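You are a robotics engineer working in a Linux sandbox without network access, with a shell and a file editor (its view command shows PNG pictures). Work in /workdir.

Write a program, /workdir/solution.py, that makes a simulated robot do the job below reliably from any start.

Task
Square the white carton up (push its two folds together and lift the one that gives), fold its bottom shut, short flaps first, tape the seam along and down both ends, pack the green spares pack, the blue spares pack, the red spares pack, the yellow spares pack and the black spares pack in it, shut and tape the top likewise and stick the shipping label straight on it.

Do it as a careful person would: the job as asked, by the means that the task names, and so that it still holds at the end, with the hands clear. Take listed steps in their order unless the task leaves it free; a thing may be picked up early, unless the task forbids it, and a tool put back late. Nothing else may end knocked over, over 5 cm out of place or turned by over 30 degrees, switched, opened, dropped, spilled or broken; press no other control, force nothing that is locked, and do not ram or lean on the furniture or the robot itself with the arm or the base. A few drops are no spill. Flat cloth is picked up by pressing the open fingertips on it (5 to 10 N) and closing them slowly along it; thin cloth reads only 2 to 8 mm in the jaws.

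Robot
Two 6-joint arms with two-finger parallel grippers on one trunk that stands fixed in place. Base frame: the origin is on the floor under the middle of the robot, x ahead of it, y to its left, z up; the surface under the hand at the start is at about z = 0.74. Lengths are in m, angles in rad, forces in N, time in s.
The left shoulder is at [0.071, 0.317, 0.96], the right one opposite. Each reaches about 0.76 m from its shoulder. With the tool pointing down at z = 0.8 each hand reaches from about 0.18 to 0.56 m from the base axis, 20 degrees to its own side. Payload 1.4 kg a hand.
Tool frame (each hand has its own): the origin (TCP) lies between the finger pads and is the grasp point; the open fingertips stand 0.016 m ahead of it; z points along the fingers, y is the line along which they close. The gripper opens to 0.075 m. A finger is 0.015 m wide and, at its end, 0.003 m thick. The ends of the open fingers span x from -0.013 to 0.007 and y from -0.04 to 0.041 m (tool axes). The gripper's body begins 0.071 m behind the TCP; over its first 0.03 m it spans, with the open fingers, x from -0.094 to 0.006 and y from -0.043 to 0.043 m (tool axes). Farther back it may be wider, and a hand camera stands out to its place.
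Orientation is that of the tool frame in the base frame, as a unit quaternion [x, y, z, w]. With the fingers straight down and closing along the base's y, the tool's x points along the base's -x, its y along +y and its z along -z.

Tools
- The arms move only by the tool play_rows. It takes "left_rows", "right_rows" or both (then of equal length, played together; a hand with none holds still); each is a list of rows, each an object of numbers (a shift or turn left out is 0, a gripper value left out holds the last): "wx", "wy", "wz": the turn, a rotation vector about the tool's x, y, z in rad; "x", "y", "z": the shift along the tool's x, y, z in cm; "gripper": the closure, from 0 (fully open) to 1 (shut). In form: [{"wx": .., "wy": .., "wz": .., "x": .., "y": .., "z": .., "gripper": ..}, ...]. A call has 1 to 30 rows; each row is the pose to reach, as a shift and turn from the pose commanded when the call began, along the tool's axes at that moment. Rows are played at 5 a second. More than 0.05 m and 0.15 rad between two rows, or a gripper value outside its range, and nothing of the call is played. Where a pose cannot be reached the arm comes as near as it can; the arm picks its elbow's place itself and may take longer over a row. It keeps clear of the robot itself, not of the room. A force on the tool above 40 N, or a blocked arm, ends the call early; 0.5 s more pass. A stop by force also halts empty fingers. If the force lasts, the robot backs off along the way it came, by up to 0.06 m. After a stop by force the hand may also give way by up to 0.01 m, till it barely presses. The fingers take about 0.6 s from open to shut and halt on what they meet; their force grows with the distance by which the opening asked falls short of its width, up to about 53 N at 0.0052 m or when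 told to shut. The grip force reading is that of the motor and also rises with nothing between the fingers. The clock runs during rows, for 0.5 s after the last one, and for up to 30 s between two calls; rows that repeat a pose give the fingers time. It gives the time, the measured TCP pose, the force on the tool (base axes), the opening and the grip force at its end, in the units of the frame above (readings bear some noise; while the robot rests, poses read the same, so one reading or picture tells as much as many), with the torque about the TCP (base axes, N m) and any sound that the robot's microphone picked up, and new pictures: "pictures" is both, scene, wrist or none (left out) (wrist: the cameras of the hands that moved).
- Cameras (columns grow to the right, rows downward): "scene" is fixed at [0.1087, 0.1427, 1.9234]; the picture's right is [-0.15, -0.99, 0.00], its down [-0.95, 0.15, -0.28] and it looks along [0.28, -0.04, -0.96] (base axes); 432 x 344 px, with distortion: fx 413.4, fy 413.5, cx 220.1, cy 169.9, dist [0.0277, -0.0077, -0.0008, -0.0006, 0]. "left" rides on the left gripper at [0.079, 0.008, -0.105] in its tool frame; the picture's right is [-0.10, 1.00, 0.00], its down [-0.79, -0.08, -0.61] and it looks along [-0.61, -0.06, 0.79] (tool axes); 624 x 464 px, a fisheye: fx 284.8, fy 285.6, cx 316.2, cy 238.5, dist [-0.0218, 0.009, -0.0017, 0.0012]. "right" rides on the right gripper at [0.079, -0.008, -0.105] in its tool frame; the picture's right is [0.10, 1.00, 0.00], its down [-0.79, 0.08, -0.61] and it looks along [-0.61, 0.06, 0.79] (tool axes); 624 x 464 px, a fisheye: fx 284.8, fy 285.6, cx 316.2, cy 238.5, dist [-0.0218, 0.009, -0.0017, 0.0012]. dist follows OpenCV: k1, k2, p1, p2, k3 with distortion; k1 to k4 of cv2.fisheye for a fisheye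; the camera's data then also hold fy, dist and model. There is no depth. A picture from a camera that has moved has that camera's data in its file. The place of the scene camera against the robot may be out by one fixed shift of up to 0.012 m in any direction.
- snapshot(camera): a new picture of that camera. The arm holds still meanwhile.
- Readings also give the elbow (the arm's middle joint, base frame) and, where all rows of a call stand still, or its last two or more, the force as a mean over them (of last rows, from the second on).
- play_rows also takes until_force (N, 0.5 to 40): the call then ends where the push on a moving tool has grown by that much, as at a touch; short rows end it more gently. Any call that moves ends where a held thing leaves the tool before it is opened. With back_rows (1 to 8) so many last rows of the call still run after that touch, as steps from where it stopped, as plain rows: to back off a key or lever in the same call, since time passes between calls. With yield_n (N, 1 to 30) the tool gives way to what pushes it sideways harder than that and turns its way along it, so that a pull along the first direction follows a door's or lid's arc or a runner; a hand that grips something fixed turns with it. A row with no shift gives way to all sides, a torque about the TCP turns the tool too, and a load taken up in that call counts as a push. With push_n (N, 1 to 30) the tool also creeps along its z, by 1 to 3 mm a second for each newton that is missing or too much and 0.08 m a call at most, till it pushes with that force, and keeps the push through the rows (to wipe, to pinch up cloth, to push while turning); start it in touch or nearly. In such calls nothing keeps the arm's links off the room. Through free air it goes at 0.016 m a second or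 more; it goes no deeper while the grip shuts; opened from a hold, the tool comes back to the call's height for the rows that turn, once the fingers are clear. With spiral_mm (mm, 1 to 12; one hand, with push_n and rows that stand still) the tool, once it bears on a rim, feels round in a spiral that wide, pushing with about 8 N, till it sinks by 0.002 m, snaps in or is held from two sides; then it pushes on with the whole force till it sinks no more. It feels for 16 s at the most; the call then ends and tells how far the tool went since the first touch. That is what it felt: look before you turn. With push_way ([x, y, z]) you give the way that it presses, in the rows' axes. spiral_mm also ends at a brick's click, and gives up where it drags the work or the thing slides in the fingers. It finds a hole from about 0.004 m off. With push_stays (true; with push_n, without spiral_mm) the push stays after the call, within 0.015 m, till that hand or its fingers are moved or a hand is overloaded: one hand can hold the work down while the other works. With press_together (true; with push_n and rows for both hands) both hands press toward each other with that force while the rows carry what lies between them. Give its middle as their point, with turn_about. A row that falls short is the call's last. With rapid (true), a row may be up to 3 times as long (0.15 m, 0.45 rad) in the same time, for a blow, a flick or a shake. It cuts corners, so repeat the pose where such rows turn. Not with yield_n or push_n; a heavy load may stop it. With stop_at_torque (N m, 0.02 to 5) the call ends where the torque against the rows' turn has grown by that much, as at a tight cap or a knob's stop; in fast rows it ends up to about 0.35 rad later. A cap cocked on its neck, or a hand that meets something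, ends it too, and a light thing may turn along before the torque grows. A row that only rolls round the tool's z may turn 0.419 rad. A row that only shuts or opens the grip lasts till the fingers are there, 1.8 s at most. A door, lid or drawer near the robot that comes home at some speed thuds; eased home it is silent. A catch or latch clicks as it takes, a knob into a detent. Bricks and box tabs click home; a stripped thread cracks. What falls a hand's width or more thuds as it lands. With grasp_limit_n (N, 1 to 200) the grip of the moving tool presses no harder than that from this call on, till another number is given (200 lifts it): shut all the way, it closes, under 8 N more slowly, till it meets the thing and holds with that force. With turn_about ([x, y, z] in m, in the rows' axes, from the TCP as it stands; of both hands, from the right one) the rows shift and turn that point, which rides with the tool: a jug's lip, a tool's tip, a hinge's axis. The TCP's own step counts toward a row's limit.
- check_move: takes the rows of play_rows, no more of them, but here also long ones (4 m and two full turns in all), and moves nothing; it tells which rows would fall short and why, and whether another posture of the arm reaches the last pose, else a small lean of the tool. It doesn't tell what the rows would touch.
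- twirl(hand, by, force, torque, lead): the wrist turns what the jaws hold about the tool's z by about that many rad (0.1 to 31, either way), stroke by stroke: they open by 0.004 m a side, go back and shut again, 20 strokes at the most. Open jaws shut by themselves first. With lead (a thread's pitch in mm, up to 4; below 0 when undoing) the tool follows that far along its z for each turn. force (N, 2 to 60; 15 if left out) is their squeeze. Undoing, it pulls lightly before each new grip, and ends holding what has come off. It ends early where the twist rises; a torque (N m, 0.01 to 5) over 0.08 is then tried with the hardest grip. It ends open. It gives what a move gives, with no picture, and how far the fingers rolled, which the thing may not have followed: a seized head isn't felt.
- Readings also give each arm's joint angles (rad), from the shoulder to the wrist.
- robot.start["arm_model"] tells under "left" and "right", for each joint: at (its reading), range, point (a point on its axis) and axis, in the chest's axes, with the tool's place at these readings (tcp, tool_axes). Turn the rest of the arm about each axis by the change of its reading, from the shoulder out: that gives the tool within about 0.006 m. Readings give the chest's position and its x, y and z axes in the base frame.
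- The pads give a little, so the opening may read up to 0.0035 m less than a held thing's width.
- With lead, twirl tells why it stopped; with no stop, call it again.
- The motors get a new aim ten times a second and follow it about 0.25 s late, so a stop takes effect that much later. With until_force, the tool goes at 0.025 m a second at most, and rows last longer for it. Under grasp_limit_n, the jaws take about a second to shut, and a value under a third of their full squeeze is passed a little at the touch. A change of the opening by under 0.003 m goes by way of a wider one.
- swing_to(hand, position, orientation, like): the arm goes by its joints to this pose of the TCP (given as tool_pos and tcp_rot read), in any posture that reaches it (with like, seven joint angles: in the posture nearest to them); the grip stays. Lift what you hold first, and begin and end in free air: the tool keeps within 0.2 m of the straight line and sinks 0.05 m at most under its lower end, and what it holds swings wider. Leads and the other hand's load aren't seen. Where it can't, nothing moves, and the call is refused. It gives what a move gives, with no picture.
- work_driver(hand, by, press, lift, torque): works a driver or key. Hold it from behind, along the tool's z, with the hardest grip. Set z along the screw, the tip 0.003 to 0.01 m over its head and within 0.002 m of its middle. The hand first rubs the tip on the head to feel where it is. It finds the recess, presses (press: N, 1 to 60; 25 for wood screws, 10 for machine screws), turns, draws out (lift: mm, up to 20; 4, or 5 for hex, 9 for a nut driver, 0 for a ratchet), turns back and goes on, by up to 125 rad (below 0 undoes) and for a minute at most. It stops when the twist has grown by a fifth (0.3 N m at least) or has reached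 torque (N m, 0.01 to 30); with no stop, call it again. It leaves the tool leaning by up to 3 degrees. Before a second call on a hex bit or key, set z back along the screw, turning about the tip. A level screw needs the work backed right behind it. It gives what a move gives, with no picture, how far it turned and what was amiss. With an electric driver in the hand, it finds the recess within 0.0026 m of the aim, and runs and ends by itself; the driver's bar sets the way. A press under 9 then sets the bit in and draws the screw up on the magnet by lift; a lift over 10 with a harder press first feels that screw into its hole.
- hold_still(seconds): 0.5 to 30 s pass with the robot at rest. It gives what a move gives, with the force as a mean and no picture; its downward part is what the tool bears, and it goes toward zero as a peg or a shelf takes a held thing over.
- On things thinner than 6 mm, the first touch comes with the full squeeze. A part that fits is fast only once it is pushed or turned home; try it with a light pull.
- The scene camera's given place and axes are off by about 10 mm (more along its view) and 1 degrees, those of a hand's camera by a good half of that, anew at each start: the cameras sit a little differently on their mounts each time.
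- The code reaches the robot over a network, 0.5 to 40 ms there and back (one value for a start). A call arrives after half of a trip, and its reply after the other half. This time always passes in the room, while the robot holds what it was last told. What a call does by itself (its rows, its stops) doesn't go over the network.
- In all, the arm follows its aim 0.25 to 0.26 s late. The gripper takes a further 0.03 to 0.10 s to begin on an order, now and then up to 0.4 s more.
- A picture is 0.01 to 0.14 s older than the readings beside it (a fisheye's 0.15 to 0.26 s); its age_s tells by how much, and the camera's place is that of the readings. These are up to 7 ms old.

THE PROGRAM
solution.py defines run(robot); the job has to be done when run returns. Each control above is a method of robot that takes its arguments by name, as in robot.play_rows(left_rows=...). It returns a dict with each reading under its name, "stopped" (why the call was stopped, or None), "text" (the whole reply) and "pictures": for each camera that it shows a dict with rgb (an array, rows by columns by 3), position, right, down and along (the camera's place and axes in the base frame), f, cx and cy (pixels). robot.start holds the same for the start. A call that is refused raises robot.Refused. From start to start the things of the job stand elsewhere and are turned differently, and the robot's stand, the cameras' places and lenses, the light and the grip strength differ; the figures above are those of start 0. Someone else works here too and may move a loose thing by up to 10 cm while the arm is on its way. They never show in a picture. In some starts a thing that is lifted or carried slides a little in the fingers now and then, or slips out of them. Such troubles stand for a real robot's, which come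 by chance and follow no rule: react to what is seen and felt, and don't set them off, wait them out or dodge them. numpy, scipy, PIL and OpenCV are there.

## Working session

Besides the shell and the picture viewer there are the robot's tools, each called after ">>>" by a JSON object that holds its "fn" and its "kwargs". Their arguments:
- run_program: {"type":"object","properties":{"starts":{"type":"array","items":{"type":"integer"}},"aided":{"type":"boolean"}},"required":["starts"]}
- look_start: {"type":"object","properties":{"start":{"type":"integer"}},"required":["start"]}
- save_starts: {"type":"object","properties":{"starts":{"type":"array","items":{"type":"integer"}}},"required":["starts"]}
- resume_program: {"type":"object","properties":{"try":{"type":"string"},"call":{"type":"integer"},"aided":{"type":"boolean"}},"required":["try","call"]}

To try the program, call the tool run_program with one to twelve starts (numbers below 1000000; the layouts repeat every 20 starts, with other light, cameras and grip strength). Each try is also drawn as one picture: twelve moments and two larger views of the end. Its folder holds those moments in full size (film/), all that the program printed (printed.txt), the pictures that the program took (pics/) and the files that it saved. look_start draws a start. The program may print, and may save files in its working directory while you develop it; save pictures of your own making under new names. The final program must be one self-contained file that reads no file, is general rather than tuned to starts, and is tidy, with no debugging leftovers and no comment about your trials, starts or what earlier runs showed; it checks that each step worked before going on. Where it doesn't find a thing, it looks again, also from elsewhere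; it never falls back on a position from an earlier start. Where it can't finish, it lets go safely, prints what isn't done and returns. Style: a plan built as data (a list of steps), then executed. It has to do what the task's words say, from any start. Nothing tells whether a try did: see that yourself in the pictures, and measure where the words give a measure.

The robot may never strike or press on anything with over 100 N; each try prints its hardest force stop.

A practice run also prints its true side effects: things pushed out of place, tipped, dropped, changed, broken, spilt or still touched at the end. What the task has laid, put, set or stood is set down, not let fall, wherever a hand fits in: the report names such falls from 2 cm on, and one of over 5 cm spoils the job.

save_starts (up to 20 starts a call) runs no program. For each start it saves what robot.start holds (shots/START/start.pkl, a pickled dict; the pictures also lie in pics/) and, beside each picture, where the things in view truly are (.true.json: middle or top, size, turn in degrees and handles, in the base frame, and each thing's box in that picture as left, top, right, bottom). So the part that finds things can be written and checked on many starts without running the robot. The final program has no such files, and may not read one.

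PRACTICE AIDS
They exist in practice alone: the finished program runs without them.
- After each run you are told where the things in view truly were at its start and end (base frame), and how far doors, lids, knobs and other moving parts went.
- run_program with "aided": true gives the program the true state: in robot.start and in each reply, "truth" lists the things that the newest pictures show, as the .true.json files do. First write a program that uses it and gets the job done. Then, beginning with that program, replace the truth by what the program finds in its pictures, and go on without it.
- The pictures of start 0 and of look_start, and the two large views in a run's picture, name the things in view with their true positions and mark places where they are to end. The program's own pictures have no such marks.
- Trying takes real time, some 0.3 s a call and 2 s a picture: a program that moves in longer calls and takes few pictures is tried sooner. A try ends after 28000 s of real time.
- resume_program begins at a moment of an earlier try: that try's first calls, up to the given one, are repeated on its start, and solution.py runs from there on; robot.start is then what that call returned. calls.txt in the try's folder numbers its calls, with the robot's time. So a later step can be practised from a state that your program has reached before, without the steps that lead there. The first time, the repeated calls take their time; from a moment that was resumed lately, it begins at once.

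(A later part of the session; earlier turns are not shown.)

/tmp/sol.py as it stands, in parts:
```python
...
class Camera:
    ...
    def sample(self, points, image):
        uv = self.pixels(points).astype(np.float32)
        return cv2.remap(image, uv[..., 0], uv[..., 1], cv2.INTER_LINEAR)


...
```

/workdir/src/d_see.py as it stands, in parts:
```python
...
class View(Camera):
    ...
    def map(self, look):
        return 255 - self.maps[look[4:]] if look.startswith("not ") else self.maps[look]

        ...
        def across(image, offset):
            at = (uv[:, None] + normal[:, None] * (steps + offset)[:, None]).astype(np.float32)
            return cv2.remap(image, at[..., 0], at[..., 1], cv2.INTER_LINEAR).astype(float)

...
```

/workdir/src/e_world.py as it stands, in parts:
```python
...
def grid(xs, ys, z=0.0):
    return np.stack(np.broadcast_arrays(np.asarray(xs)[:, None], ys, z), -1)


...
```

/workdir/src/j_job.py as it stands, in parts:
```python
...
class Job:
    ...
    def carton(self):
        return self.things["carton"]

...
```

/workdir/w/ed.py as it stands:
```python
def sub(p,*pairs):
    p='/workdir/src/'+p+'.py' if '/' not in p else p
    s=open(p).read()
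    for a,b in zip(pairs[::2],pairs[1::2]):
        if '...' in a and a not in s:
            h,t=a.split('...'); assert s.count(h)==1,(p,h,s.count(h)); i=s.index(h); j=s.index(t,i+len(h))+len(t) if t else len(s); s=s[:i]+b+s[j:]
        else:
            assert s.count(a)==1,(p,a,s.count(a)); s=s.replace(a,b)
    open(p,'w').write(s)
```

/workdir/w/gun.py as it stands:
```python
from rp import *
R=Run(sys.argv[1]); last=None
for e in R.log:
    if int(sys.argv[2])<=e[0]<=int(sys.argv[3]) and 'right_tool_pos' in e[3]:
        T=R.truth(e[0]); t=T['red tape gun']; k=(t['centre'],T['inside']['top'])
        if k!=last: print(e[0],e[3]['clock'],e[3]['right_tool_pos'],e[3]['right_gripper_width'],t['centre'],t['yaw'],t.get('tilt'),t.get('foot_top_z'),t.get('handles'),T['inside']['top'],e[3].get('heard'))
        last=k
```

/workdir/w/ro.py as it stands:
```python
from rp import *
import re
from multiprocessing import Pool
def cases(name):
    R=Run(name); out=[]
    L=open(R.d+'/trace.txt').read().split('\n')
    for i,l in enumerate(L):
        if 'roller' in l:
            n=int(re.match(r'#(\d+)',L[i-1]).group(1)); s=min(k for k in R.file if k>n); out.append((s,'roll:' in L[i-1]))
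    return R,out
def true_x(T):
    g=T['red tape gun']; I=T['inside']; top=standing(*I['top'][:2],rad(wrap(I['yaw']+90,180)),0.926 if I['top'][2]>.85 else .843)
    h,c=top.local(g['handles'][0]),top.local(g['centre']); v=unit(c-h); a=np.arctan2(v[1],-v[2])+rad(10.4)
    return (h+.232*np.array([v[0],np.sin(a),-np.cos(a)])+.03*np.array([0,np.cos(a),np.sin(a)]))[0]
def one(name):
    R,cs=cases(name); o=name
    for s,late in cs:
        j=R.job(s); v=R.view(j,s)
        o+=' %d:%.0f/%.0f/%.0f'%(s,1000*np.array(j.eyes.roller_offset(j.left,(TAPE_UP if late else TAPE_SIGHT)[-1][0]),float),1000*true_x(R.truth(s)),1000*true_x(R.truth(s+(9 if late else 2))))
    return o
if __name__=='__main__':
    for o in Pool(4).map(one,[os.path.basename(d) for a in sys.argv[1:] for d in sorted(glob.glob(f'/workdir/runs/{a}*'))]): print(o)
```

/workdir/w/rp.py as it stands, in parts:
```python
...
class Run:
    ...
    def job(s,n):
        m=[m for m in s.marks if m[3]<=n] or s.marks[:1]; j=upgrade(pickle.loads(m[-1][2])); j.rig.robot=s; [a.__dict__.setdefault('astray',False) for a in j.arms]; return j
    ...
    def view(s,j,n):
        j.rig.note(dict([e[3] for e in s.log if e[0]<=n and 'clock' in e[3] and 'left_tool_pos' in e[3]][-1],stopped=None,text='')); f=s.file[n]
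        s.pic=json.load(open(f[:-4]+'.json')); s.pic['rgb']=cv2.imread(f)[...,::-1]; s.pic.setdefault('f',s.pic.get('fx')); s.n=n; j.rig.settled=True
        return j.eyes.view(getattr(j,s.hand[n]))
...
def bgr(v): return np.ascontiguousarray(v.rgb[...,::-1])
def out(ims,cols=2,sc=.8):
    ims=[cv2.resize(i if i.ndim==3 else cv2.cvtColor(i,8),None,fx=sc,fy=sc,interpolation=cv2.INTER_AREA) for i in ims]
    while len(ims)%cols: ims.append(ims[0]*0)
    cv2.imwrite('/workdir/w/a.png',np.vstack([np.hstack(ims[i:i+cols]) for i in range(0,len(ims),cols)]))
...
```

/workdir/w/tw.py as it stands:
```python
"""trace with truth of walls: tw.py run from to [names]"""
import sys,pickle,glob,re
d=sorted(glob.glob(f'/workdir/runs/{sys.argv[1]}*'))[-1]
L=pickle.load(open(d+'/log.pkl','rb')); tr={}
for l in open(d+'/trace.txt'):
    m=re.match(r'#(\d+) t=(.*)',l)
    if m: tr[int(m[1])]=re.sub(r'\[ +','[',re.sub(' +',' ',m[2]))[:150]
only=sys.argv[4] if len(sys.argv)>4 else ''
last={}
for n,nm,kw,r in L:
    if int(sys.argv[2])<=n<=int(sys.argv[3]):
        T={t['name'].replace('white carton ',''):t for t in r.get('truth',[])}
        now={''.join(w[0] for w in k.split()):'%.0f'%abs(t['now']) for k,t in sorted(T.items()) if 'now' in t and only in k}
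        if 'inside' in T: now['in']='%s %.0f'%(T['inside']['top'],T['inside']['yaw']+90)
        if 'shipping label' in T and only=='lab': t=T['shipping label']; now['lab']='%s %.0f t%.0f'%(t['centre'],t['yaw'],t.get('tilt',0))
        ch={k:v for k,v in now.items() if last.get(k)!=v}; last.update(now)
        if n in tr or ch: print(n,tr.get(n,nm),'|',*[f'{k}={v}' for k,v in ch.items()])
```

```bash
cd /workdir/w; cat > ro2.py <<'E'
from rp import *
ims=[]
for name,n in (('111_start115',240),('111_start119',224),('111_start118',225)):
    R=Run(name); j=R.job(n); v=R.view(j,n); ims+=[bgr(v)[232:,156:468],v.map('tape')[232:,156:468]]
out(ims,2,2)
E
python ro2.py; cat ../src/d_see.py | sed -n 1,95p
```

```text
from c_cam import *
from e_world import *

CELL = 0.003
GREENNESS, WARMTH = np.float32([-0.6, 1, -0.4]), np.float32([1, 0, -1])
CARD_TINT = np.float32([0.37, 0.25, 0.33])
HUES = {"red": (0, 24), "tape": (32, 16), "yellow": (49, 16), "green": (135, 40), "blue": (212, 30)}


def near(value, width):
    return np.clip(2 - 2 * np.abs(value) / width, 0, 1)


def ramp(value, zero, one):
    return np.clip((value - zero) / (one - zero), 0, 1)


def log_colours(rgb, blur):
    return np.log(cv2.GaussianBlur(rgb.astype(np.float32), (0, 0), blur) + 2)


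def table_colour(camera):
    """The colour that the bare table has in this camera: the commonest pale green at table height."""
    seen = camera.sample(grid(np.arange(0.2, 0.7, 0.005), np.arange(-0.45, 0.6, 0.005), TABLE), log_colours(camera.rgb, 1.5)).reshape(-1, 3)
    seen = seen[(seen[:, 1] > np.log(60)) & (np.abs(seen @ WARMTH + 0.07) < 0.25)]
    counts, bins = np.histogram(seen @ GREENNESS, np.arange(0.08, 0.22, 0.005))
    like = np.abs(seen @ GREENNESS - bins[np.argmax(np.convolve(counts, np.ones(5), "same"))]) < 0.02
    return np.median(seen[like], 0)


class View(Camera):
    """A hand's picture with maps (0 to 255) of what looks like bare table, white card and so on, and of what is not hidden."""

    def __init__(self, arm, picture, table):
        super().__init__(picture, *arm.camera(arm.q))
        self.arm, self.q = arm, arm.q
        self.log = log_colours(self.rgb, 0.7) - table
        tint = cv2.GaussianBlur(self.log, (0, 0), 0.8)
        green, warm, light = tint @ GREENNESS, tint @ WARMTH, tint[..., 1]
        hue, depth, value = cv2.split(cv2.cvtColor(np.exp(self.log - CARD_TINT), cv2.COLOR_RGB2HSV))
        maps = {look: near(wrap(hue - middle, 360), width) * ramp(depth, 0.27, 0.42) * ramp(value, 0.1, 0.18) for look, (middle, width) in HUES.items()}
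        maps["table"] = ramp(green, -0.06, -0.02) * ramp(green, 0.105, 0.06) * near(warm, 0.2) * near(light + 0.2, 0.9)
        maps["wall"] = ramp(green, 0.005, -0.025) * ramp(green, -0.2, -0.16) * near(warm, 0.5) * ramp(light, -0.85, -0.6)
        maps["card"] = near(green + 0.115, 0.085) * near(warm - 0.03, 0.25) * ramp(light, -0.5, -0.3)
        maps["black"] = ramp(value, 0.5, 0.35) * ramp(depth, 0.5, 0.35) * (1 - maps["table"])
        maps["pale"] = ramp(value, 0.5, 0.7) * ramp(depth, 0.4, 0.25) * (1 - maps["table"])
        self.maps = {look: np.uint8(255 * share) for look, share in maps.items()}
        self.green, self.clear = green, cv2.erode(np.uint8(self.rgb.max(2) > 7), np.ones((3, 3)))

    def map(self, look):
        return 255 - self.maps[look[4:]] if look.startswith("not ") else self.maps[look]

    def cover(self, *bodies):
        """A mask of the pixels that convex bodies, given by their corners, cover."""
        mask = np.zeros_like(self.clear)
        for corners in bodies:
            points = np.linspace(corners[:, None], corners, 9 if len(corners) < 50 else 4).reshape(-1, 3)
            sight = (points - self.p) @ self.R
            points = points[sight[:, 2] > 0.1 * np.linalg.norm(sight, axis=1)]
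            if len(points) > 2:
                cv2.fillConvexPoly(mask, cv2.convexHull(self.pixels(points).astype(np.int32)), 1)
        return mask

    def hide(self, *bodies):
        self.clear &= ~self.cover(*bodies)

    def hide_balls(self, balls):
        for ball, distance in zip(balls, np.linalg.norm(balls[:, :3] - self.p, axis=1)):
            if (ball[:3] - self.p) @ self.R[:, 2] > 0.1 * distance:
                cv2.circle(self.clear, self.pixels(ball[:3]).astype(int).tolist(), int(self.f[0] * (ball[3] + 0.012) / distance), 0, -1)

    def shows(self, look, points):
        """How much each point of a grid looks like this (0 to 1), or nan where it is hidden."""
        return np.where(self.sample(points, self.clear), self.sample(points, self.map(look)) / 255, np.nan)

    def silhouette(self, corners):
        """The pairs of corners that bound a convex body in this picture."""
        d = corners - self.p
        d /= np.linalg.norm(d, axis=1)[:, None]
        d = d @ axes(d.sum(0), self.R[:, 0] + self.R[:, 1] * 0.01)
        hull = cv2.convexHull((1000 * d[:, :2] / np.maximum(d[:, 2:], 0.02)).astype(np.float32), returnPoints=False)[:, 0]
        return np.c_[hull, np.roll(hull, -1)]

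    def within(self, corners):
        """A mask of the pixels inside a convex body's silhouette, which the lens bends."""
        ends = corners[self.silhouette(corners)]
        rim = self.pixels(np.linspace(ends[:, 0], ends[:, 1], 12, axis=1).reshape(-1, 3))
        return cv2.fillPoly(np.zeros_like(self.clear), [rim.astype(np.int32)], 1) & self.cover(corners)

    def edges(self, frame, outline, reach):
        """Where the picture shows an outline: the edges' ends (in the frame's axes) and the rays to them (camera axes)."""
        corners, inside, outside = outline
        ends = corners[self.silhouette(frame(corners))]
        counts = np.round(np.linalg.norm(ends[:, 1] - ends[:, 0], axis=1) / 0.008).astype(int)
        share = np.concatenate([(np.arange(n) + 1) / (n + 1) for n in counts])[:, None]
```

View /workdir/w/a.png

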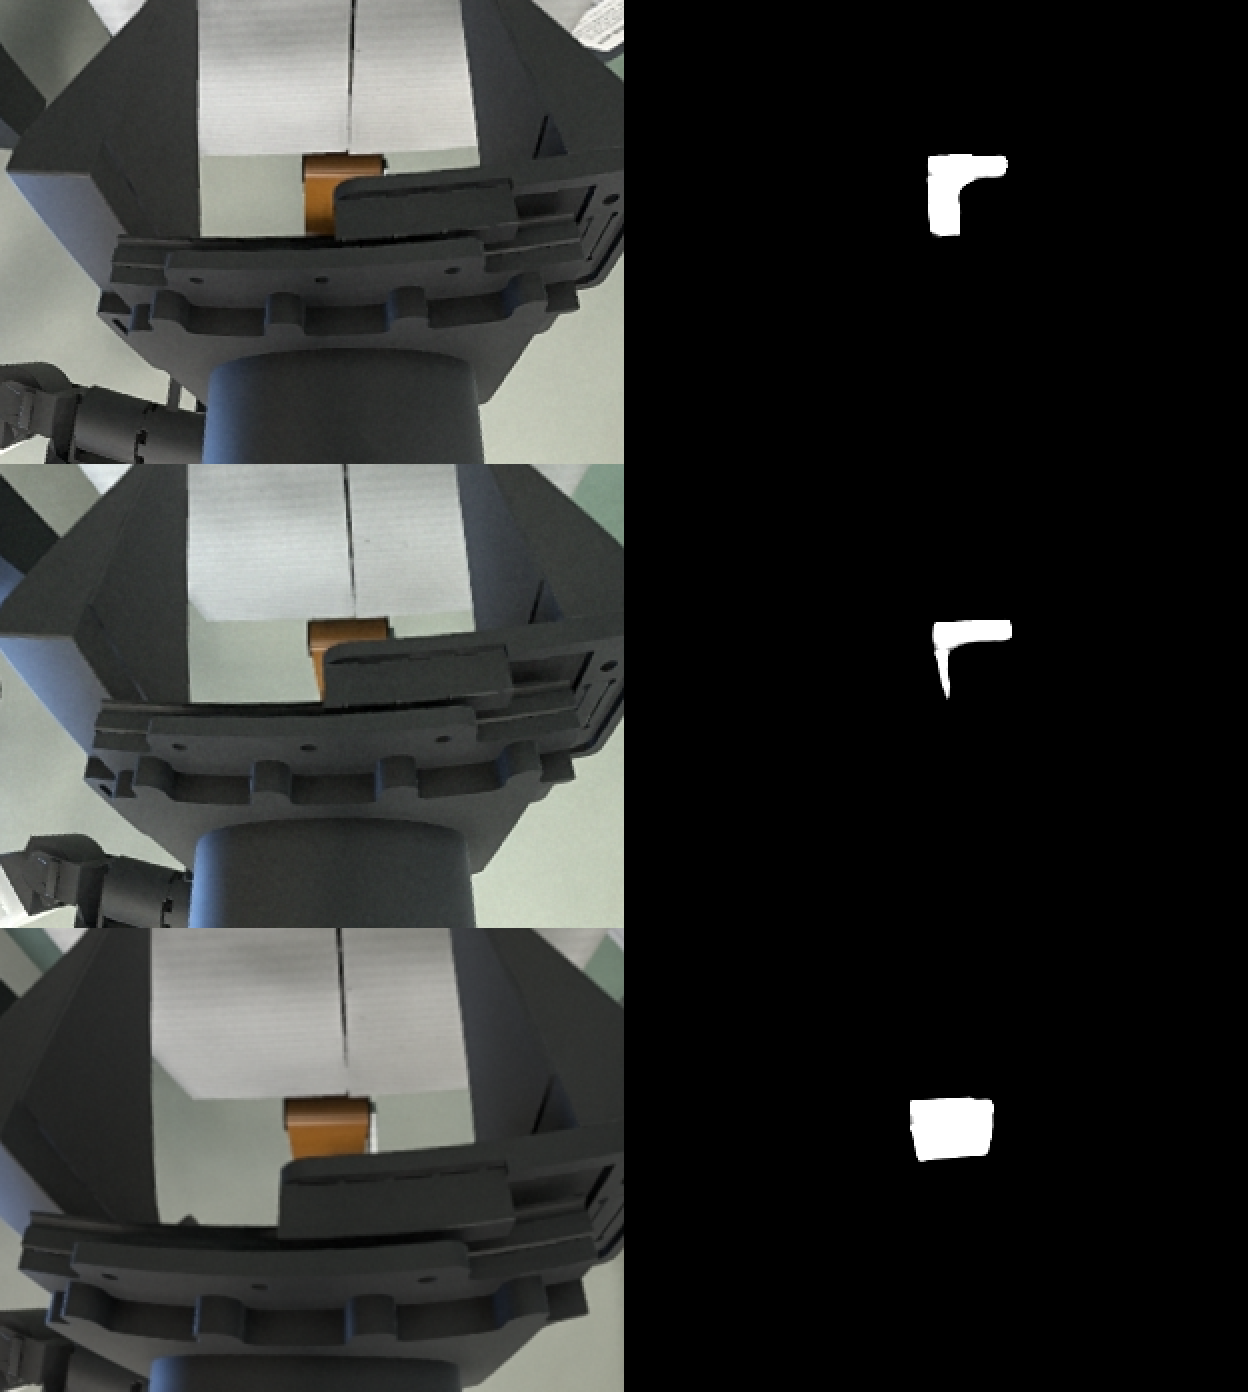

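```bash
cd /workdir/w; cat > ro3.py <<'E'
from rp import *
for name,n in (('111_start115',240),('111_start119',224),('111_start119',479),('111_start118',225),('111_start122',551),('111_start116',376)):
    R=Run(name); j=R.job(n); v=R.view(j,n); top=j.carton.top; across=np.arange(-0.07,0.07,0.0005); zs=np.arange(-0.04,0.04,0.002)
    levels=v.sample(top(grid(across, zs, -0.158 + 0.012)[..., [0, 2, 1]]), v.map("tape")).T > 100
    print(name,n,' '.join('%.0f:%d'%(z*1000,l.sum()/2) for z,l in zip(zs,levels) if l.sum()))
E
python ro3.py
```

```text
111_start115 240 -22:14 -20:41 -18:51 -16:53 -14:53 -12:53 -10:51 -8:50 -6:49 -4:31 -2:27 0:24 2:22 4:21 6:21 8:20 10:20 12:20 14:20 16:20 18:20 20:20 22:20 24:19 26:19 28:19 30:19 32:15
111_start119 224 -16:24 -14:50 -12:51 -10:51 -8:52 -6:52 -4:51 -2:48 0:18 2:13 4:10 6:9 8:8 10:7 12:7 14:7 16:6 18:6 20:5 22:5 24:6 26:5 28:5 30:4 32:3 34:2
111_start119 479 -16:20 -14:47 -12:50 -10:51 -8:52 -6:51 -4:50 -2:47 0:16 2:11 4:5
111_start118 225 -18:22 -16:50 -14:52 -12:53 -10:52 -8:52 -6:51 -4:51 -2:51 0:52 2:51 4:49 6:49 8:48 10:47 12:46 14:46 16:44 18:44 20:27 22:3
111_start122 551 -40:66 -38:64 -36:63 -34:61 -32:61 -30:60 -28:58 -26:57 -24:56 -22:55 -20:54 -18:53 -16:52 -14:51 -12:51 -10:51 -8:52 -6:52 -4:52 -2:51 0:50 2:50 4:51 6:51 8:50 10:48 12:47 14:47 16:45 18:45 20:44 22:44 24:42 26:41 28:41 30:40 32:39 34:38 36:33 38:12
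111_start116 376 -40:65 -38:64 -36:62 -34:61 -32:60 -30:59 -28:58 -26:57 -24:56 -22:55 -20:54 -18:53 -16:46 -14:47 -12:50 -10:50 -8:51 -6:51 -4:52 -2:51 0:51 2:50 4:50 6:50 8:50 10:49 12:48 14:44
```

```bash
cd /workdir; cat src/j_job.py src/k_table.py
```

```text
from g_eyes import *
from i_layout import *

HOVER, LIFT = 0.075, 0.035


class Job:
    """What the steps work with: the arms, the eyes, what is known of the table, and picking and placing."""

    def __init__(self, robot):
        self.rig, self.things = Rig(robot), {}
        self.left, self.right = self.arms = self.rig.arms
        self.planner = Planner(self.rig, self.things)
        self.eyes, self.layout = Eyes(self.planner), Layout(self.planner)
        self.held, self.fallen, self.stowed, self.blocked, self.tape_runs = {}, set(), {}, [], []
        self.first_views, self.gun_home, self.gun_place, self.label_hold = [], None, None, None
        self.retrying, self.overbend, self.tape_aside = False, 129, 0

    @property
    def carton(self):
        return self.things["carton"]

    def move(self, goals, **pace):
        self.rig.move(goals, **pace)

    def go(self, goals, **scene):
        self.planner.go(goals, **scene)

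    def rest(self, *arms):
        """Take arms to their own sides, a single one farther out if the other is in the way."""
        goals = {arm: at_rest(arm) for arm in arms if not np.allclose(arm.goal.p, at_rest(arm).p)}
        if len(goals) == 1:
            arm, = goals
            goals[arm] = at_rest(arm, *self.planner.best(arm, zip((0, 0.1, 0.2)), lambda out: [at_rest(arm, out)], enough=0.02)[1])
        if goals:
            self.go(goals)

    def reached(self, within, *arms):
        return all(np.linalg.norm(arm.where(arm.goal.point) - arm.goal.spot) < within for arm in arms)

    def check_reached(self, what, within, *arms):
        if not self.reached(within, *arms):
            raise Trouble(what)

    def above_goal(self, arm):
        return (arm.where(arm.goal.point) - arm.goal.spot)[2]

    def check_down(self, what, within, arm):
        if self.above_goal(arm) > within:
            raise Trouble(what)

    def check_grip(self, arm, name, width):
        if abs(arm.width + 0.001 - width) > 0.005:
            raise Trouble(f"the {name} is not in the {arm.hand} hand")

    def holds_label(self):
        return self.label_hold is not None and self.right.width < 0.001

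    def usable(self, arm, name, frame, grasps, room=0.008, **more):
        """The grasps in which the hand can take or leave a thing at a place, with any more things about."""
        thing = self.things[name]
        others = {other: self.things[other] for other in self.things if other != name}
        gap = self.planner.gauge(arm, [name], {**others, **more}, (), width=min(thing.width + 0.024, JAWS))
        return (grasp for grasp in grasps if self.planner.rate(arm, [holding(frame, grasp, up) for up in np.linspace(0, HOVER, 4)], gap, room) > room)

    def take(self, arm, name, grasp):
        thing = self.things[name]
        self.go({arm: holding(thing.frame, grasp, HOVER, closure_for(thing.width + 0.024))})
        self.eyes.confirm(arm, name)
        self.move({arm: [holding(thing.frame, grasp, up) for up in (LIFT, 0)]}, speed=0.08)
        self.check_down(f"the {arm.hand} hand has not got down round the {name}", 0.009, arm)
        self.rig.grip(1, arm)
        self.check_grip(arm, name, thing.width)
        self.hold(arm, name, self.things.pop(name), grasp)
        self.move({arm: holding(thing.frame, grasp, LIFT)}, speed=0.08)
        self.check_grip(arm, name, thing.width)

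    def hold(self, arm, name, thing, grasp):
        self.held[arm] = name, thing, grasp
        arm.load, arm.burden = (thing.weight, grasp.local(thing.centre)), grasp.inverse().balls(thing.balls())

    def part_with(self, arm, frame):
        name, thing, _ = self.held.pop(arm)
        self.things[name], thing.frame = thing, frame
        arm.load, arm.burden = None, NOTHING

    def put(self, arm, frame=None):
        """Set down what the hand holds, at a place or where it was taken; if it has slid in the fingers, it lands early."""
        name, thing, grasp = self.held[arm]
        frame = frame or thing.frame
        self.go({arm: holding(frame, grasp, LIFT)}, speed=0.16)
        with suppress(Trouble):
            self.move({arm: holding(frame, grasp)}, speed=0.025, until_force=25)
        self.check_grip(arm, name, thing.width)
        self.part_with(arm, frame)
        self.rig.grip(closure_for(thing.width + 0.024), arm)
        self.move({arm: holding(frame, grasp, HOVER)}, speed=0.1)

    def carry(self, arm, name, places, grasps, room=0.008):
        """Carry a thing to the first of these places that can be reached with it; tells whether there is one."""
        grasps = list(self.usable(arm, name, self.things[name].frame, grasps, room))
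        for frame in places if grasps else ():
            for grasp in self.usable(arm, name, frame, grasps):
                self.rest(self.rig.other(arm))
                self.take(arm, name, grasp)
                self.put(arm, frame)
                return True
        return False

    def way_out(self, arm):
        ways = [UP * 0.04 * up - arm.goal.R[:, 2] * 0.04 * back + Y * 0.04 * arm.side * out for up, back, out in product((1, 0), repeat=3)]
        return arm.goal.but(*self.planner.best(arm, zip(ways), lambda way: [arm.goal.but(way)])[1])

    def let_go(self):
        """Back off whatever the hands touch, set down what they hold, except for the sticky label, and go to rest."""
        for arm in self.arms:
            if arm in self.held and abs(arm.width - self.held[arm][1].width) > 0.006:
                (name, _, grasp), (p, R) = self.held[arm], arm.pose()
                fallen = Frame(p, R @ grasp.R.T).then(-grasp.p)
                self.part_with(arm, standing(*fallen.p[:2], fallen.yaw))
                self.fallen.add(name)
        if self.label_hold and not self.holds_label():
            self.right.burden, self.label_hold = NOTHING, None
        touching = [arm for arm in self.arms if arm not in self.held and self.planner.gauge(arm)(arm.q) < 0.01]
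        if touching:
            self.move({arm: Goal(*arm.pose(), grip=1 if len(arm.burden) else closure_for(arm.width + 0.008)) for arm in touching}, rest=2)
            self.move({arm: self.way_out(arm) for arm in touching}, speed=0.05)
        for arm in list(self.held):
            self.rest(self.rig.other(arm))
            self.put(arm)
        self.rest(*self.arms)
from j_job import *

# What is looked for at first: by which hand, and between which corners.
SOUGHT = {"sheet": ("left", (0.48, -0.3), (0.9, 0.45)), "feeder": ("right", (0.22, -0.68), (0.82, -0.05)),
          "gun": ("right", (0.12, -0.58), (0.6, 0)), **dict.fromkeys(PACKS, ("left", (0.12, -0.1), (0.85, 0.78))),
          "table": ("right", (0.38, -0.15), (0.73, 0.25))}
# Gaps wished for round the tape gun, the widest first: to other things, to the work, and for the hand that takes it.
GUN_GAPS = np.array([(35, 35, 12), (25, 15, 12), (25, 0, 12), (15, 0, 7), (20, -15, 7), (4, -15, 6), (4, -30, 4)]) / 1000


def calibrate(job):
    """Find the flat carton, and from many views of it how the arms and their cameras are off."""
    job.things["unseen"] = UNSEEN
    job.rest(*job.arms)
    for y, swing in ((0.05, 20), (0.15, 0), (-0.05, 40)):
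        views = job.eyes.look(job.arms, np.array([0.42, y, TABLE]), 0.42, 55, swing)
        match, frame = max((search([view], FLAT_PATTERN, (0.17, -0.25), (0.62, 0.35), rad(range(-42, 43, 6))) for view in views), key=lambda found: found[0])
        if match > 0.6:
            break
    else:
        raise Trouble("the flat carton is not to be seen")
    carton = Carton(frame.then(-Y * FLAT_MIDDLE))
    for arm in job.arms:
        job.rest(job.rig.other(arm))
        for goal in job.planner.varied_views(arm, frame(Y * 0.04 * arm.side), 7):
            job.go({arm: goal})
            views.append(job.eyes.view(arm))
    if job.eyes.calibrate(views, [carton], WIDE)[0] < 60 * len(views):
        raise Trouble("the views of the flat carton do not agree")
    job.things["carton"], job.first_views = carton, views


def survey(job):
    """Find everything else on the table, and refine the calibration on all of it."""
    makers = {"table": make_table, "sheet": make_sheet, "feeder": make_feeder, "gun": make_gun}
    views, found = list(job.first_views), {}
    for arm, (x, y) in product(job.arms[::-1], ((0.55, 0.3), (0.4, 0.45))):
        job.rest(job.rig.other(arm))
        views += job.eyes.look([arm], np.array([x, y * arm.side, TABLE]), 0.38, 65)
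    for name, (hand, low, high) in SOUGHT.items():
        found[name] = make_pack(name) if name in PACKS else makers[name]()
        targets = list(product((0.7, 0.3), repeat=2))
        while not job.eyes.spot(found[name], views, low, high):
            if not targets:
                raise Trouble(f"the {name} is not to be seen")
            arm = getattr(job, hand)
            job.rest(job.rig.other(arm))
            views += job.eyes.look([arm], np.r_[low + np.subtract(high, low) * targets.pop(), TABLE], 0.38, 60)
    job.things.update(found)
    del job.things["unseen"]
    job.rest(job.left)
    views += job.eyes.find(job.right, "feeder")
    job.eyes.calibrate(views, [thing for thing in job.things.values() if thing.outlines], CLOSE)
    job.gun_home = job.things["gun"].frame
    job.layout.choose_stations()
    job.layout.choose_station("label", {"gun": job.things["gun"]}, [label_knack(job.things["feeder"])])


def bring_gun(job, place, near_enough=0.0):
    """Bring the tape gun to a place, tipping it onto its proper side and taking it anew as often as need be; tells whether it lies there."""
    gun, ends = job.things["gun"], [-ROLL, ROLL]
    for _ in range(6):
        off = np.linalg.norm(gun.frame(ends) - place(ends), axis=1).max() if gun.lie == "side" else np.inf
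        if off < 0.025:
            return True
        if gun.lie == "side" and job.carry(job.right, "gun", [place], gun_grasps()):
            job.eyes.confirm(job.right, "gun")
            continue
        lean = tipped(gun.lie)
        stages = [frame.then(lean.p, lean.R) for frame in places_near(place, np.arange(0.2, 0.66, 0.03), np.arange(-0.5, 0.6, 0.03), range(0, 360, 20), 0.1)]
        for room, arm in product((0.008, 0), job.arms[::-1]) if off > near_enough else ():
            if job.carry(arm, "gun", job.layout.free_places("gun", stages, 0.025), gun_grasps(gun.lie), room):
                job.eyes.find(arm, "gun")
                break
        else:
            break
    return False


def ready_gun(job):
    """See that the tape gun lies aside, turned so that it can be taken up for taping."""
    arm, gun = job.right, job.things["gun"]
    cartons = [Carton(job.layout.stations[name].frame, STATIONS[name][0], shut=90) for name in ("bottom", "top")]
    handy = lambda frame, room: all(any(job.usable(arm, "gun", frame, [taping_grasp(carton.stance)], room, carton=carton)) for carton in cartons)
    if gun.lie != "side":
        bring_gun(job, job.gun_home)
    if (job.carton.stance != "flat" or job.layout.spare(gun) > 0) and handy(gun.frame, 0.005):
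        return
    for apart, spare, room in GUN_GAPS:
        places = places_near(gun.frame, np.arange(0.16, 0.62, 0.015), np.arange(-0.6, -0.1, 0.015), range(-150, 151, 10))
        if job.carry(arm, "gun", (frame for frame in job.layout.free_places("gun", places, apart, spare) if handy(frame, room)), gun_grasps()):
            return
    raise Trouble("there is no place to lay the tape gun aside")


def stowing_grasps(job, pack, berth, carton):
    """The grasps in which a pack goes to a berth, the roomiest first."""
    arm, knack, walls = job.left, stow_knack(pack, berth), Carton(carton.frame, "upright")
    walls.hollow = True
    gap = job.planner.gauge(arm, ["carton"], {**job.layout.fixtures(), "carton": walls}, (), **knack.shape)
    rated = [(job.planner.rate(arm, knack.keys(arm, carton, grasp), gap, 0.005), grasp) for grasp, in knack.styles]
    return [grasp for room, grasp in sorted(rated, key=lambda pair: -min(pair[0], 0.012)) if room > 0.005]


def drawing_way(job, colour):
    """The best shift by which to slide a pack toward the robot (None if none is clear), and whether it can be grasped there."""
    arm, pack = job.left, job.things[colour]
    others, balls = [box for name, thing in job.things.items() if name != colour for box in thing.boxes()], pack.balls()
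    frame, homeward = pack.frame, unit((arm_base(arm.hand) - pack.frame.p) * [1, 1, 0])

    def worth(shift):
        gap = min(box_gaps(Frame(frame.p + shift * share, frame.R).balls(balls), others).min() for share in np.linspace(0.2, 1, 5))
        graspable = any(job.usable(arm, colour, Frame(frame.p + shift, frame.R), pack_grasps(pack, FAR_TILTS), 0.02))
        return min(gap, 0.008), graspable, min(gap, 0.015), shift @ homeward - np.linalg.norm(shift) * (1.5 if graspable else 0)

    shift = max((rz(rad(bearing)) @ homeward * length for bearing in range(-75, 76, 15) for length in (0.025, 0.045, 0.07, 0.1, 0.14)), key=worth)
    gap, graspable, *_ = worth(shift)
    return (shift, graspable) if gap > 0 else (None, False)


def draw_near(job, colour):
    """Slide a pack toward the robot under the fingertips; tells whether there is a clear way for that."""
    arm, pack = job.left, job.things[colour]
    job.eyes.find(arm, colour)
    frame, shift = pack.frame, drawing_way(job, colour)[0]
    if shift is None:
        return False
    tipping = lambda spot: np.max(np.abs(frame.local(spot + 0.7 * pack.size[2] * unit(shift)))[:2] - pack.size[:2] / 2)
    spots = sorted(frame(grid((0, 0.25, -0.25), (0, 0.12, -0.12, 0.24, -0.24), 1).reshape(-1, 3) * pack.size), key=tipping)
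    spot, style = job.planner.choose(arm, f"reach the {colour} pack", product(spots, product(range(15, 46, 5), (0,), (0, 100, -100))),
                                     lambda spot, style: [dabbing(arm, spot + shift * k, style, up) for k in (0, 1) for up in (0, 0.03)],
                                     enough=0.01, touch=[colour], width=0.015)
    start, end = (dabbing(arm, spot + shift * k, style, 0, 6) for k in (0, 1))
    pull = start.push + 3 * unit(shift)
    job.go({arm: dabbing(arm, spot, style, 0.03, grip=1 if style[2] else 0.8)})
    job.move({arm: [dabbing(arm, spot, style), start, start.but(push=pull), end.but(push=pull), end,
                    dabbing(arm, spot + shift, style), dabbing(arm, spot + shift, style, 0.03)]}, speed=0.05)
    pack.frame = Frame(frame.p + shift, frame.R)
    job.eyes.find(arm, colour)
    return True


def pack_places(job, colour, grasps, spare, carton):
    """Free places from which a pack can be taken in one of these grasps while the carton stands open."""
    places = places_near(job.things[colour].frame, np.arange(0.18, 0.66, 0.025), np.arange(0.1, 0.76, 0.025), range(0, 180, 30))
    return (frame for frame in job.layout.free_places(colour, places, 0.03, spare) if any(job.usable(job.left, colour, frame, grasps, 0.018, open_carton=carton)))


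def free_up(job, colour, spare, carton):
    """Make a pack that cannot be grasped easier to get at, by sliding it or by moving one that is in its way; tells whether that can be done."""
    arm, pack = job.left, job.things[colour]
    apart, reach = lambda frame: np.linalg.norm(frame.p - pack.frame.p), lambda frame: np.linalg.norm(frame.p - arm_base(arm.hand))
    others = {other: job.things[other].frame for other in set(PACKS) & set(job.things) - {colour}}
    in_way = [other for other, frame in others.items() if apart(frame) < (0.2 if reach(frame) < reach(pack.frame) + 0.02 else 0.1)]
    for other in () if drawing_way(job, colour)[1] else sorted(in_way, key=lambda other: reach(others[other])):
        grasps = pack_grasps(job.things[other], FAR_TILTS)
        places = (frame for frame in pack_places(job, other, grasps[:2], spare, carton) if apart(frame) > 0.21)
        if job.carry(arm, other, places, grasps) if any(job.usable(arm, other, others[other], grasps)) else draw_near(job, other):
            return True
    return draw_near(job, colour)


def make_room(job):
    """Bring each pack to where it is out of the way, and can be grasped or drawn near past the open carton."""
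    job.gun_place = job.things["gun"].frame
    job.layout.choose_stations(gun=job.things["gun"])
    arm, carton = job.left, job.layout.stations["pack"]

    def lies_well(colour, spare):
        pack = job.things[colour]
        return job.layout.spare(pack) > spare / 2 and (carton.frame.local(pack.frame.p)[1] > HALF_LENGTH + 0.04 or any(
            job.usable(arm, colour, pack.frame, pack_grasps(pack, FAR_TILTS), max(spare / 2, 0.008), open_carton=carton)))

    for spare in (0.022, 0.022, 0.022, 0.012, 0.004, -0.01, -0.04):
        amiss = [colour for colour in PACKS if not lies_well(colour, spare)]
        if not amiss:
            return
        for colour in sorted(amiss, key=lambda colour: np.linalg.norm(job.things[colour].frame.p - arm_base(arm.hand))):
            grasps = pack_grasps(job.things[colour], FAR_TILTS)
            for _ in range(4):
                if any(job.usable(arm, colour, job.things[colour].frame, grasps)) or not free_up(job, colour, max(spare, 0), carton):
                    break
            if not lies_well(colour, spare):
                wishes = stowing_grasps(job, job.things[colour], BERTHS[colour], carton)[:4], grasps[:8]
                job.carry(arm, colour, chain(*(pack_places(job, colour, wish, max(spare, 0), carton) for wish in wishes)), grasps)
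    raise Trouble("the packs cannot be got out of the way")


def bring_to_hand(job, colour, grasps):
    """Gives one of these grasps in which a pack can be taken, once it or the packs round it have been moved as needed."""
    arm, pack = job.left, job.things[colour]
    for _ in range(8):
        for grasp in job.usable(arm, colour, pack.frame, grasps):
            return grasp
        if not job.carry(arm, colour, pack_places(job, colour, grasps[:4], -1, job.carton), pack_grasps(pack, FAR_TILTS)):
            free_up(job, colour, -1, job.carton)
    raise Trouble(f"the {colour} pack cannot be taken up for packing")


def free_berths(job, colour):
    """Berths for a pack, each on top of whatever lies there: those that bear it and keep it low first, and of these its own."""
    length, width, height = job.things[colour].size
    rated = []
    for x, y, _, lean in (BERTHS[colour], *SPARE_BERTHS):
        sole = patch(width / 2, length / 2, x, y)
        ground = np.zeros(len(sole))
        for pack in job.stowed.values():
            ground = np.maximum(ground, (np.abs(pack.frame.local(sole)) < pack.size / 2)[:, :2].all(1) * (pack.frame(pack.size)[2] - FLOOR))
        level = ground.max()
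        unfit = np.mean(ground > level - 0.005) < 0.55 or job.blocked.count((x, y)) > 1
        rated.append((unfit, max(level + height, 0.056), (x, y, level, lean)))
    return [berth for *_, berth in sorted(rated, key=lambda each: each[:2])]


def is_stowed(job, colour):
    """Look for a pack in the open carton, and note how it lies there."""
    tops = {round(pack.frame(pack.size)[2], 3) for other, pack in job.stowed.items() if other != colour}
    pack = job.eyes.find_inside(job.left, colour, {FLOOR} | tops)
    if pack:
        job.stowed[colour] = pack
        job.things.pop(colour, None)
    return bool(pack)


def stow(job, colour):
    """Set a pack down in the open carton."""
    if colour not in job.things:
        return
    arm, pack = job.left, job.things[colour]
    job.rest(job.right)
    for other in list(job.stowed) if job.retrying and job.blocked else ():
        is_stowed(job, other)
    for berth in free_berths(job, colour):
        grasps = stowing_grasps(job, pack, berth, job.carton)
        if grasps:
            break
    grasp = bring_to_hand(job, colour, grasps)
    job.take(arm, colour, grasp)
    job.eyes.find_carton([job.right])
    job.rest(job.right)
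    above, *down = stowing(job.carton, pack, berth, grasp)
    job.go({arm: above}, speed=0.16)
    try:
        job.move({arm: down}, speed=0.07)
        job.check_grip(arm, colour, pack.width)
        if job.above_goal(arm) > 0.012:
            job.blocked.append(berth[:2])
            raise Trouble(f"the {colour} pack does not go down to its berth")
        job.part_with(arm, Frame(np.add(berth[:3], UP * FLOOR), rz(np.pi / 2)))
        job.stowed[colour], job.blocked = job.things.pop(colour), []
        job.move({arm: arm.goal.but(grip=closure_for(pack.width + 0.008))}, rest=3)
    finally:
        job.move({arm: above}, speed=0.1)


def recover(job):
    """Let go safely, and find whatever has slipped from a hand."""
    job.let_go()
    for name in list(job.fallen):
        arm = job.left if job.things[name].frame.p[1] > -0.03 else job.right
        try:
            job.eyes.find(arm, name)
        except Trouble:
            if not (name in PACKS and job.carton.stance == "upright" and is_stowed(job, name)):
                job.rest(arm)
                job.eyes.find(job.rig.other(arm), name)
        job.fallen.remove(name)
    job.rest(*job.arms)


def return_gun(job):
    """Lay the tape gun back where it was found."""
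    if not bring_gun(job, job.gun_home):
        raise Trouble("the tape gun is not back at its place")
```

```bash
cd /workdir/w; cat > e1.py <<'E'
from ed import sub
sub('g_eyes','''        levels = view.sample(top(grid(across, np.arange(-0.003, 0.04, 0.001), along + 0.012)[..., [0, 2, 1]]), view.map("tape")).T > 100
        spans = [across[level][[0, -1]] - seam for level in levels if level.sum() > 50][:12]
''','''        heights = sorted(np.arange(min(-0.003, 0.4 * (along + HALF_LENGTH)), 0.04, 0.001), key=lambda height: abs(height - 0.003))
        levels = view.sample(top(grid(across, heights, along + 0.012)[..., [0, 2, 1]]), view.map("tape")).T > 100
        spans = [across[level][[0, -1]] - seam for level in levels if level.sum() > np.clip(levels.sum(1).max() - 14, 50, 86)][:12]
''')
sub('l_carton','''    if way is TAPE_SIGHT and (offset is None or abs(offset) > 0.035):
''','''    job.gun_doubted = way is TAPE_SIGHT and not job.gun_doubted and (offset is None or abs(offset) > 0.035)
    if job.gun_doubted:
''')
sub('j_job','self.retrying, self.overbend, self.tape_aside = False, 129, 0','self.retrying, self.gun_doubted, self.overbend, self.tape_aside = False, False, 129, 0')
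E
python e1.py; python ro.py 111; python tw.py 111_start115 404 470 zzz; grep -n "Trouble\|again\|not done\|^[a-zA-Z]" ../runs/111_start115/printed.txt | tail -30
```

```text
111_start103 229:-7/-5/-4 235:2/-1/-2 449:-7/-3/3 455:-1/0/3
111_start109 234:-6/-3/1 240:2/-1/-6 463:-6/-5/8 469:1/-1/-2
111_start112 290:-5/-1/1 296:3/0/4 508:-8/-3/4 514:4/6/-1
111_start114 294:-3/0/-3 300:4/2/-2 517:-5/-1/3 523:6/6/2
111_start115 240:-9/-5/-3 295:1/-0/6 350:0/-1/3 404:3/0/0
111_start116 321:8/15/-1 327:2/-0/-4 376:-5/3/-1 382:2/-2/2 595:-8/-7/0 601:2/2/4
111_start117 252:-8/-6/1 258:2/0/0 496:-10/-6/5 502:4/4/-3
111_start118 225:-17/-13/-1 231:4/1/-3 455:-13/-10/6 461:6/5/-7
111_start119 224:-7/-3/-5 278:7/1/1 332:5/-2/-6 386:6/-1/-1 425:5/0/-6 479:10/2/2
111_start122 266:-7/-3/-2 272:3/-1/-5 483:-11/-7/1 489:3/1/-0 551:-3/4/26 557:13/12/43
404 snapshot | in=[0.448, -0.038, 0.921] 14
405 733 let_go:126 L e[3 -3 8] F[0 0 16] w74.0 m0.44  |
406 734 let_go:127 L e[1 -4 1] F[1 -1 -2] w74.7 m0.30  | in=[0.442, -0.004, 0.921] 14
407 737 rest:36 L e[-2 -1 0] F[1 0 1] w74.5 m0.15  | in=[0.432, 0.045, 0.921] 14
408 742 put:91 R e[-2 0 0] F[0 0 -2] w21.7 m0.14  |
409 744 put:93 R e[2 -12 2] F[-2 1 2] w21.7 m0.14  |
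410 745 put:96 R e[0 -4 0] F[0 0 2] w46.7 m0.14  |
411 746 put:97 R e[6 -1 0] F[-1 0 -2] w46.7 m0.14  |
412 749 rest:36 R e[2 0 1] F[-1 1 -1] w46.7 m0.17  |
414 754 locate:124 L e[-3 -2 -1] F[0 0 2] w74.5 m0.30 R e[-2 3 -3] F[0 1 2] w46.7 m0.18  |
418 757 locate:124 L e[0 1 0] F[1 2 0] w74.5 m0.49 R e[0 2 0] F[-1 0 2] w46.7 m0.31  |
422 761 clamp:109 L e[-8 -2 -6] F[2 1 -2] w59.5 m0.28 R e[-1 3 2] F[-4 -1 -1] w59.7 m0.49  |
426 764 clamp:111 L e[0 -1 0] F[-3 9 -2] w59.5 m0.27 R e[-1 0 0] F[2 -10 1] w59.7 m0.41  |
427 766 slide:161 L e[-5 -10 9] F[-6 17 1] w59.5 m0.08 R e[-1 -4 -4] F[4 -14 0] w59.7 m0.62  | in=[0.449, -0.047, 0.923] 14
428 768 unclamp:116 L e[-1 -1 2] F[1 -1 -2] w59.5 m0.14 R e[-1 4 2] F[-6 0 0] w59.7 m0.69  | in=[0.448, -0.037, 0.921] 14
429 770 locate:124 L e[0 -3 -1] F[-2 -2 -1] w59.5 m0.30 R e[-2 0 -2] F[3 -2 0] w59.7 m0.19  |
433 772 locate:124 L e[0 -1 1] F[-1 -2 0] w59.5 m0.30 R e[-1 -1 0] F[3 -1 0] w59.7 m0.19  |
437 775 is_taped:304 L e[2 -2 -1] F[-2 -2 1] w59.5 m0.32 R e[-2 -2 0] F[-3 1 -1] w59.7 m0.23  |
442 784 hold_seam:253 L e[-1 1 0] F[-2 2 0] w74.5 m0.41  |
443 786 hold_seam:254 L e[-2 0 2] F[-2 1 21] w74.0 m0.46  | in=[0.447, -0.037, 0.921] 14
444 788 hold_seam:255 L e[-4 2 -5] F[-1 1 27] w74.0 m0.46 R e[0 -1 0] F[0 0 -2] w59.7 m0.23  | in=[0.448, -0.037, 0.921] 14
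445 789 tape_seam:323 R e[-1 0 0] F[2 -2 0] w59.7 m0.18  |
449 797 take:68 R e[-1 0 0] F[-1 0 1] w46.7 m0.14  |
452 800 take:70 R e[-3 0 0] F[0 -1 2] w46.7 m0.09  |
453 801 take:72 R e[-1 0 -1] F[0 1 4] w21.7 m0.09  |
454 802 take:75 R e[0 -1 0] F[0 0 -7] w21.7 m0.09  |
455 809 tape_seam:331 R e[0 0 0] F[-3 0 -2] w23.0 m0.76 thud stopped in row 27 (left hand): the force on the tool passed its limit at 40 N (the readings a |
457 811 let_go:126 L e[1 0 4] F[-1 0 6] w74.5 m0.45  |
458 813 let_go:127 L e[0 -3 -1] F[0 0 -1] w74.5 m0.31  | in=[0.446, -0.01, 0.921] 13
459 815 rest:36 L e[1 -2 -1] F[2 0 1] w74.5 m0.15  | in=[0.445, -0.01, 0.921] 13
462 824 put:91 R e[4 -4 1] F[0 1 1] w0.0 m0.09  |
463 826 put:93 R e[3 -5 0] F[0 1 1] w0.0 m0.09  |
464 827 let_go:126 R e[0 -2 -1] F[-1 0 1] w8.0 m0.08  |
465 829 let_go:127 R e[2 0 0] F[0 1 -2] w8.0 m0.06  |
466 832 rest:36 R e[1 0 0] F[-1 1 -1] w8.0 m0.17  |
467 836 recover:262 R e[1 1 -1] F[0 -1 2] w74.7 m0.47  |
470 840 recover:262 R e[-1 0 2] F[-1 -1 -1] w74.7 m0.31  |
3:TROUBLE 295 9 the tape gun has turned in the fingers
4:TROUBLE 350 9 the tape gun has turned in the fingers
5:TROUBLE 404 9 the tape gun has turned in the fingers
6:TROUBLE 455 9 the move was stopped: stopped in row 27 (left hand): the force on the tool passed its limit at 40 N (the readings are from after the stop); the commanded pose is now the measured one
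7:Trouble: the gun is not in the right hand.
9: ['tape_seam:318', 'ready_gun:93'] Trouble('there is no place to lay the tape gun aside')
10:t 911.1 real 1565
```

```bash
cd /workdir/w; python tw.py 111_start122 630 690 zzz; tail -22 ../runs/111_start122/printed.txt | cut -c1-250; python gun.py 111_start122 630 690
```

```text
630 1315 locate:124 L e[-2 -1 -2] F[0 1 0] w0.0 m0.48 R e[1 -1 -2] F[2 -1 -1] w11.2 m0.26  |
635 1323 press_label:63 L e[-2 0 1] F[-4 1 0] w45.2 m0.37  |
637 1335 press_label:64 L e[2 2 0] F[0 -1 -2] w45.2 m0.34  |
639 1342 locate:124 L e[-2 -4 -3] F[2 2 -1] w45.2 m0.48 R e[2 -1 -2] F[2 -2 -1] w11.2 m0.25  |
644 1349 rest:36 L e[0 -1 0] F[0 1 -1] w45.2 m0.15  |
646 1355 take:68 R e[-1 1 0] F[2 0 0] w47.2 m0.51  |
649 1359 take:69 R e[0 0 0] F[0 -1 -1] w75.0 m0.52 stopped in row 13 (right hand): the arm was blocked (arm near the robot's body); the commanded pose is  |
651 1361 let_go:126 R e[0 0 0] F[0 -1 1] w75.0 m0.52  |
652 1362 let_go:127 R e[0 1 1] F[0 0 -2] w75.0 m0.33  |
654 1367 rest:36 L e[0 0 0] F[0 0 -1] w45.2 m0.15 R e[0 0 0] F[-2 0 -2] w75.0 m0.17  |
655 1369 take:68 R e[-1 2 -1] F[0 0 2] w47.0 m0.51  |
658 1373 take:69 R e[0 0 -3] F[1 0 1] w75.0 m0.41  |
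661 1379 rest:36 R e[0 -2 1] F[-2 0 -2] w75.0 m0.17  |
55 76 88 130 187 198 211 225 253 293 304 315 335 351 369 397 413 426 439 468 TROUBLE 516 20 the tape does not cover the seam and both ends
581 TROUBLE 585 21 the carton was not where it had been
604 615 633 642 TROUBLE 649 25 the move was stopped: stopped in row 13 (right hand): the arm was blocked (arm near the robot's body); the commanded pose is now the measured one
TROUBLE 660 25 the gun was not where it had been
TROUBLE 661 25 the tape gun is not back at its place
TROUBLE 661 25 the tape gun is not back at its place
TROUBLE 661 25 the tape gun is not back at its place

 ['return_gun:274'] Trouble('the tape gun is not back at its place')
t 1378.7 real 2335
630 1315.1 [0.442, -0.1972, 0.9261] 0.0112 [0.268, -0.242, 0.769] 103.0 0 [0.74, 0.798] [[0.306, -0.329, 0.769]] [0.484, 0.085, 0.748] None
```

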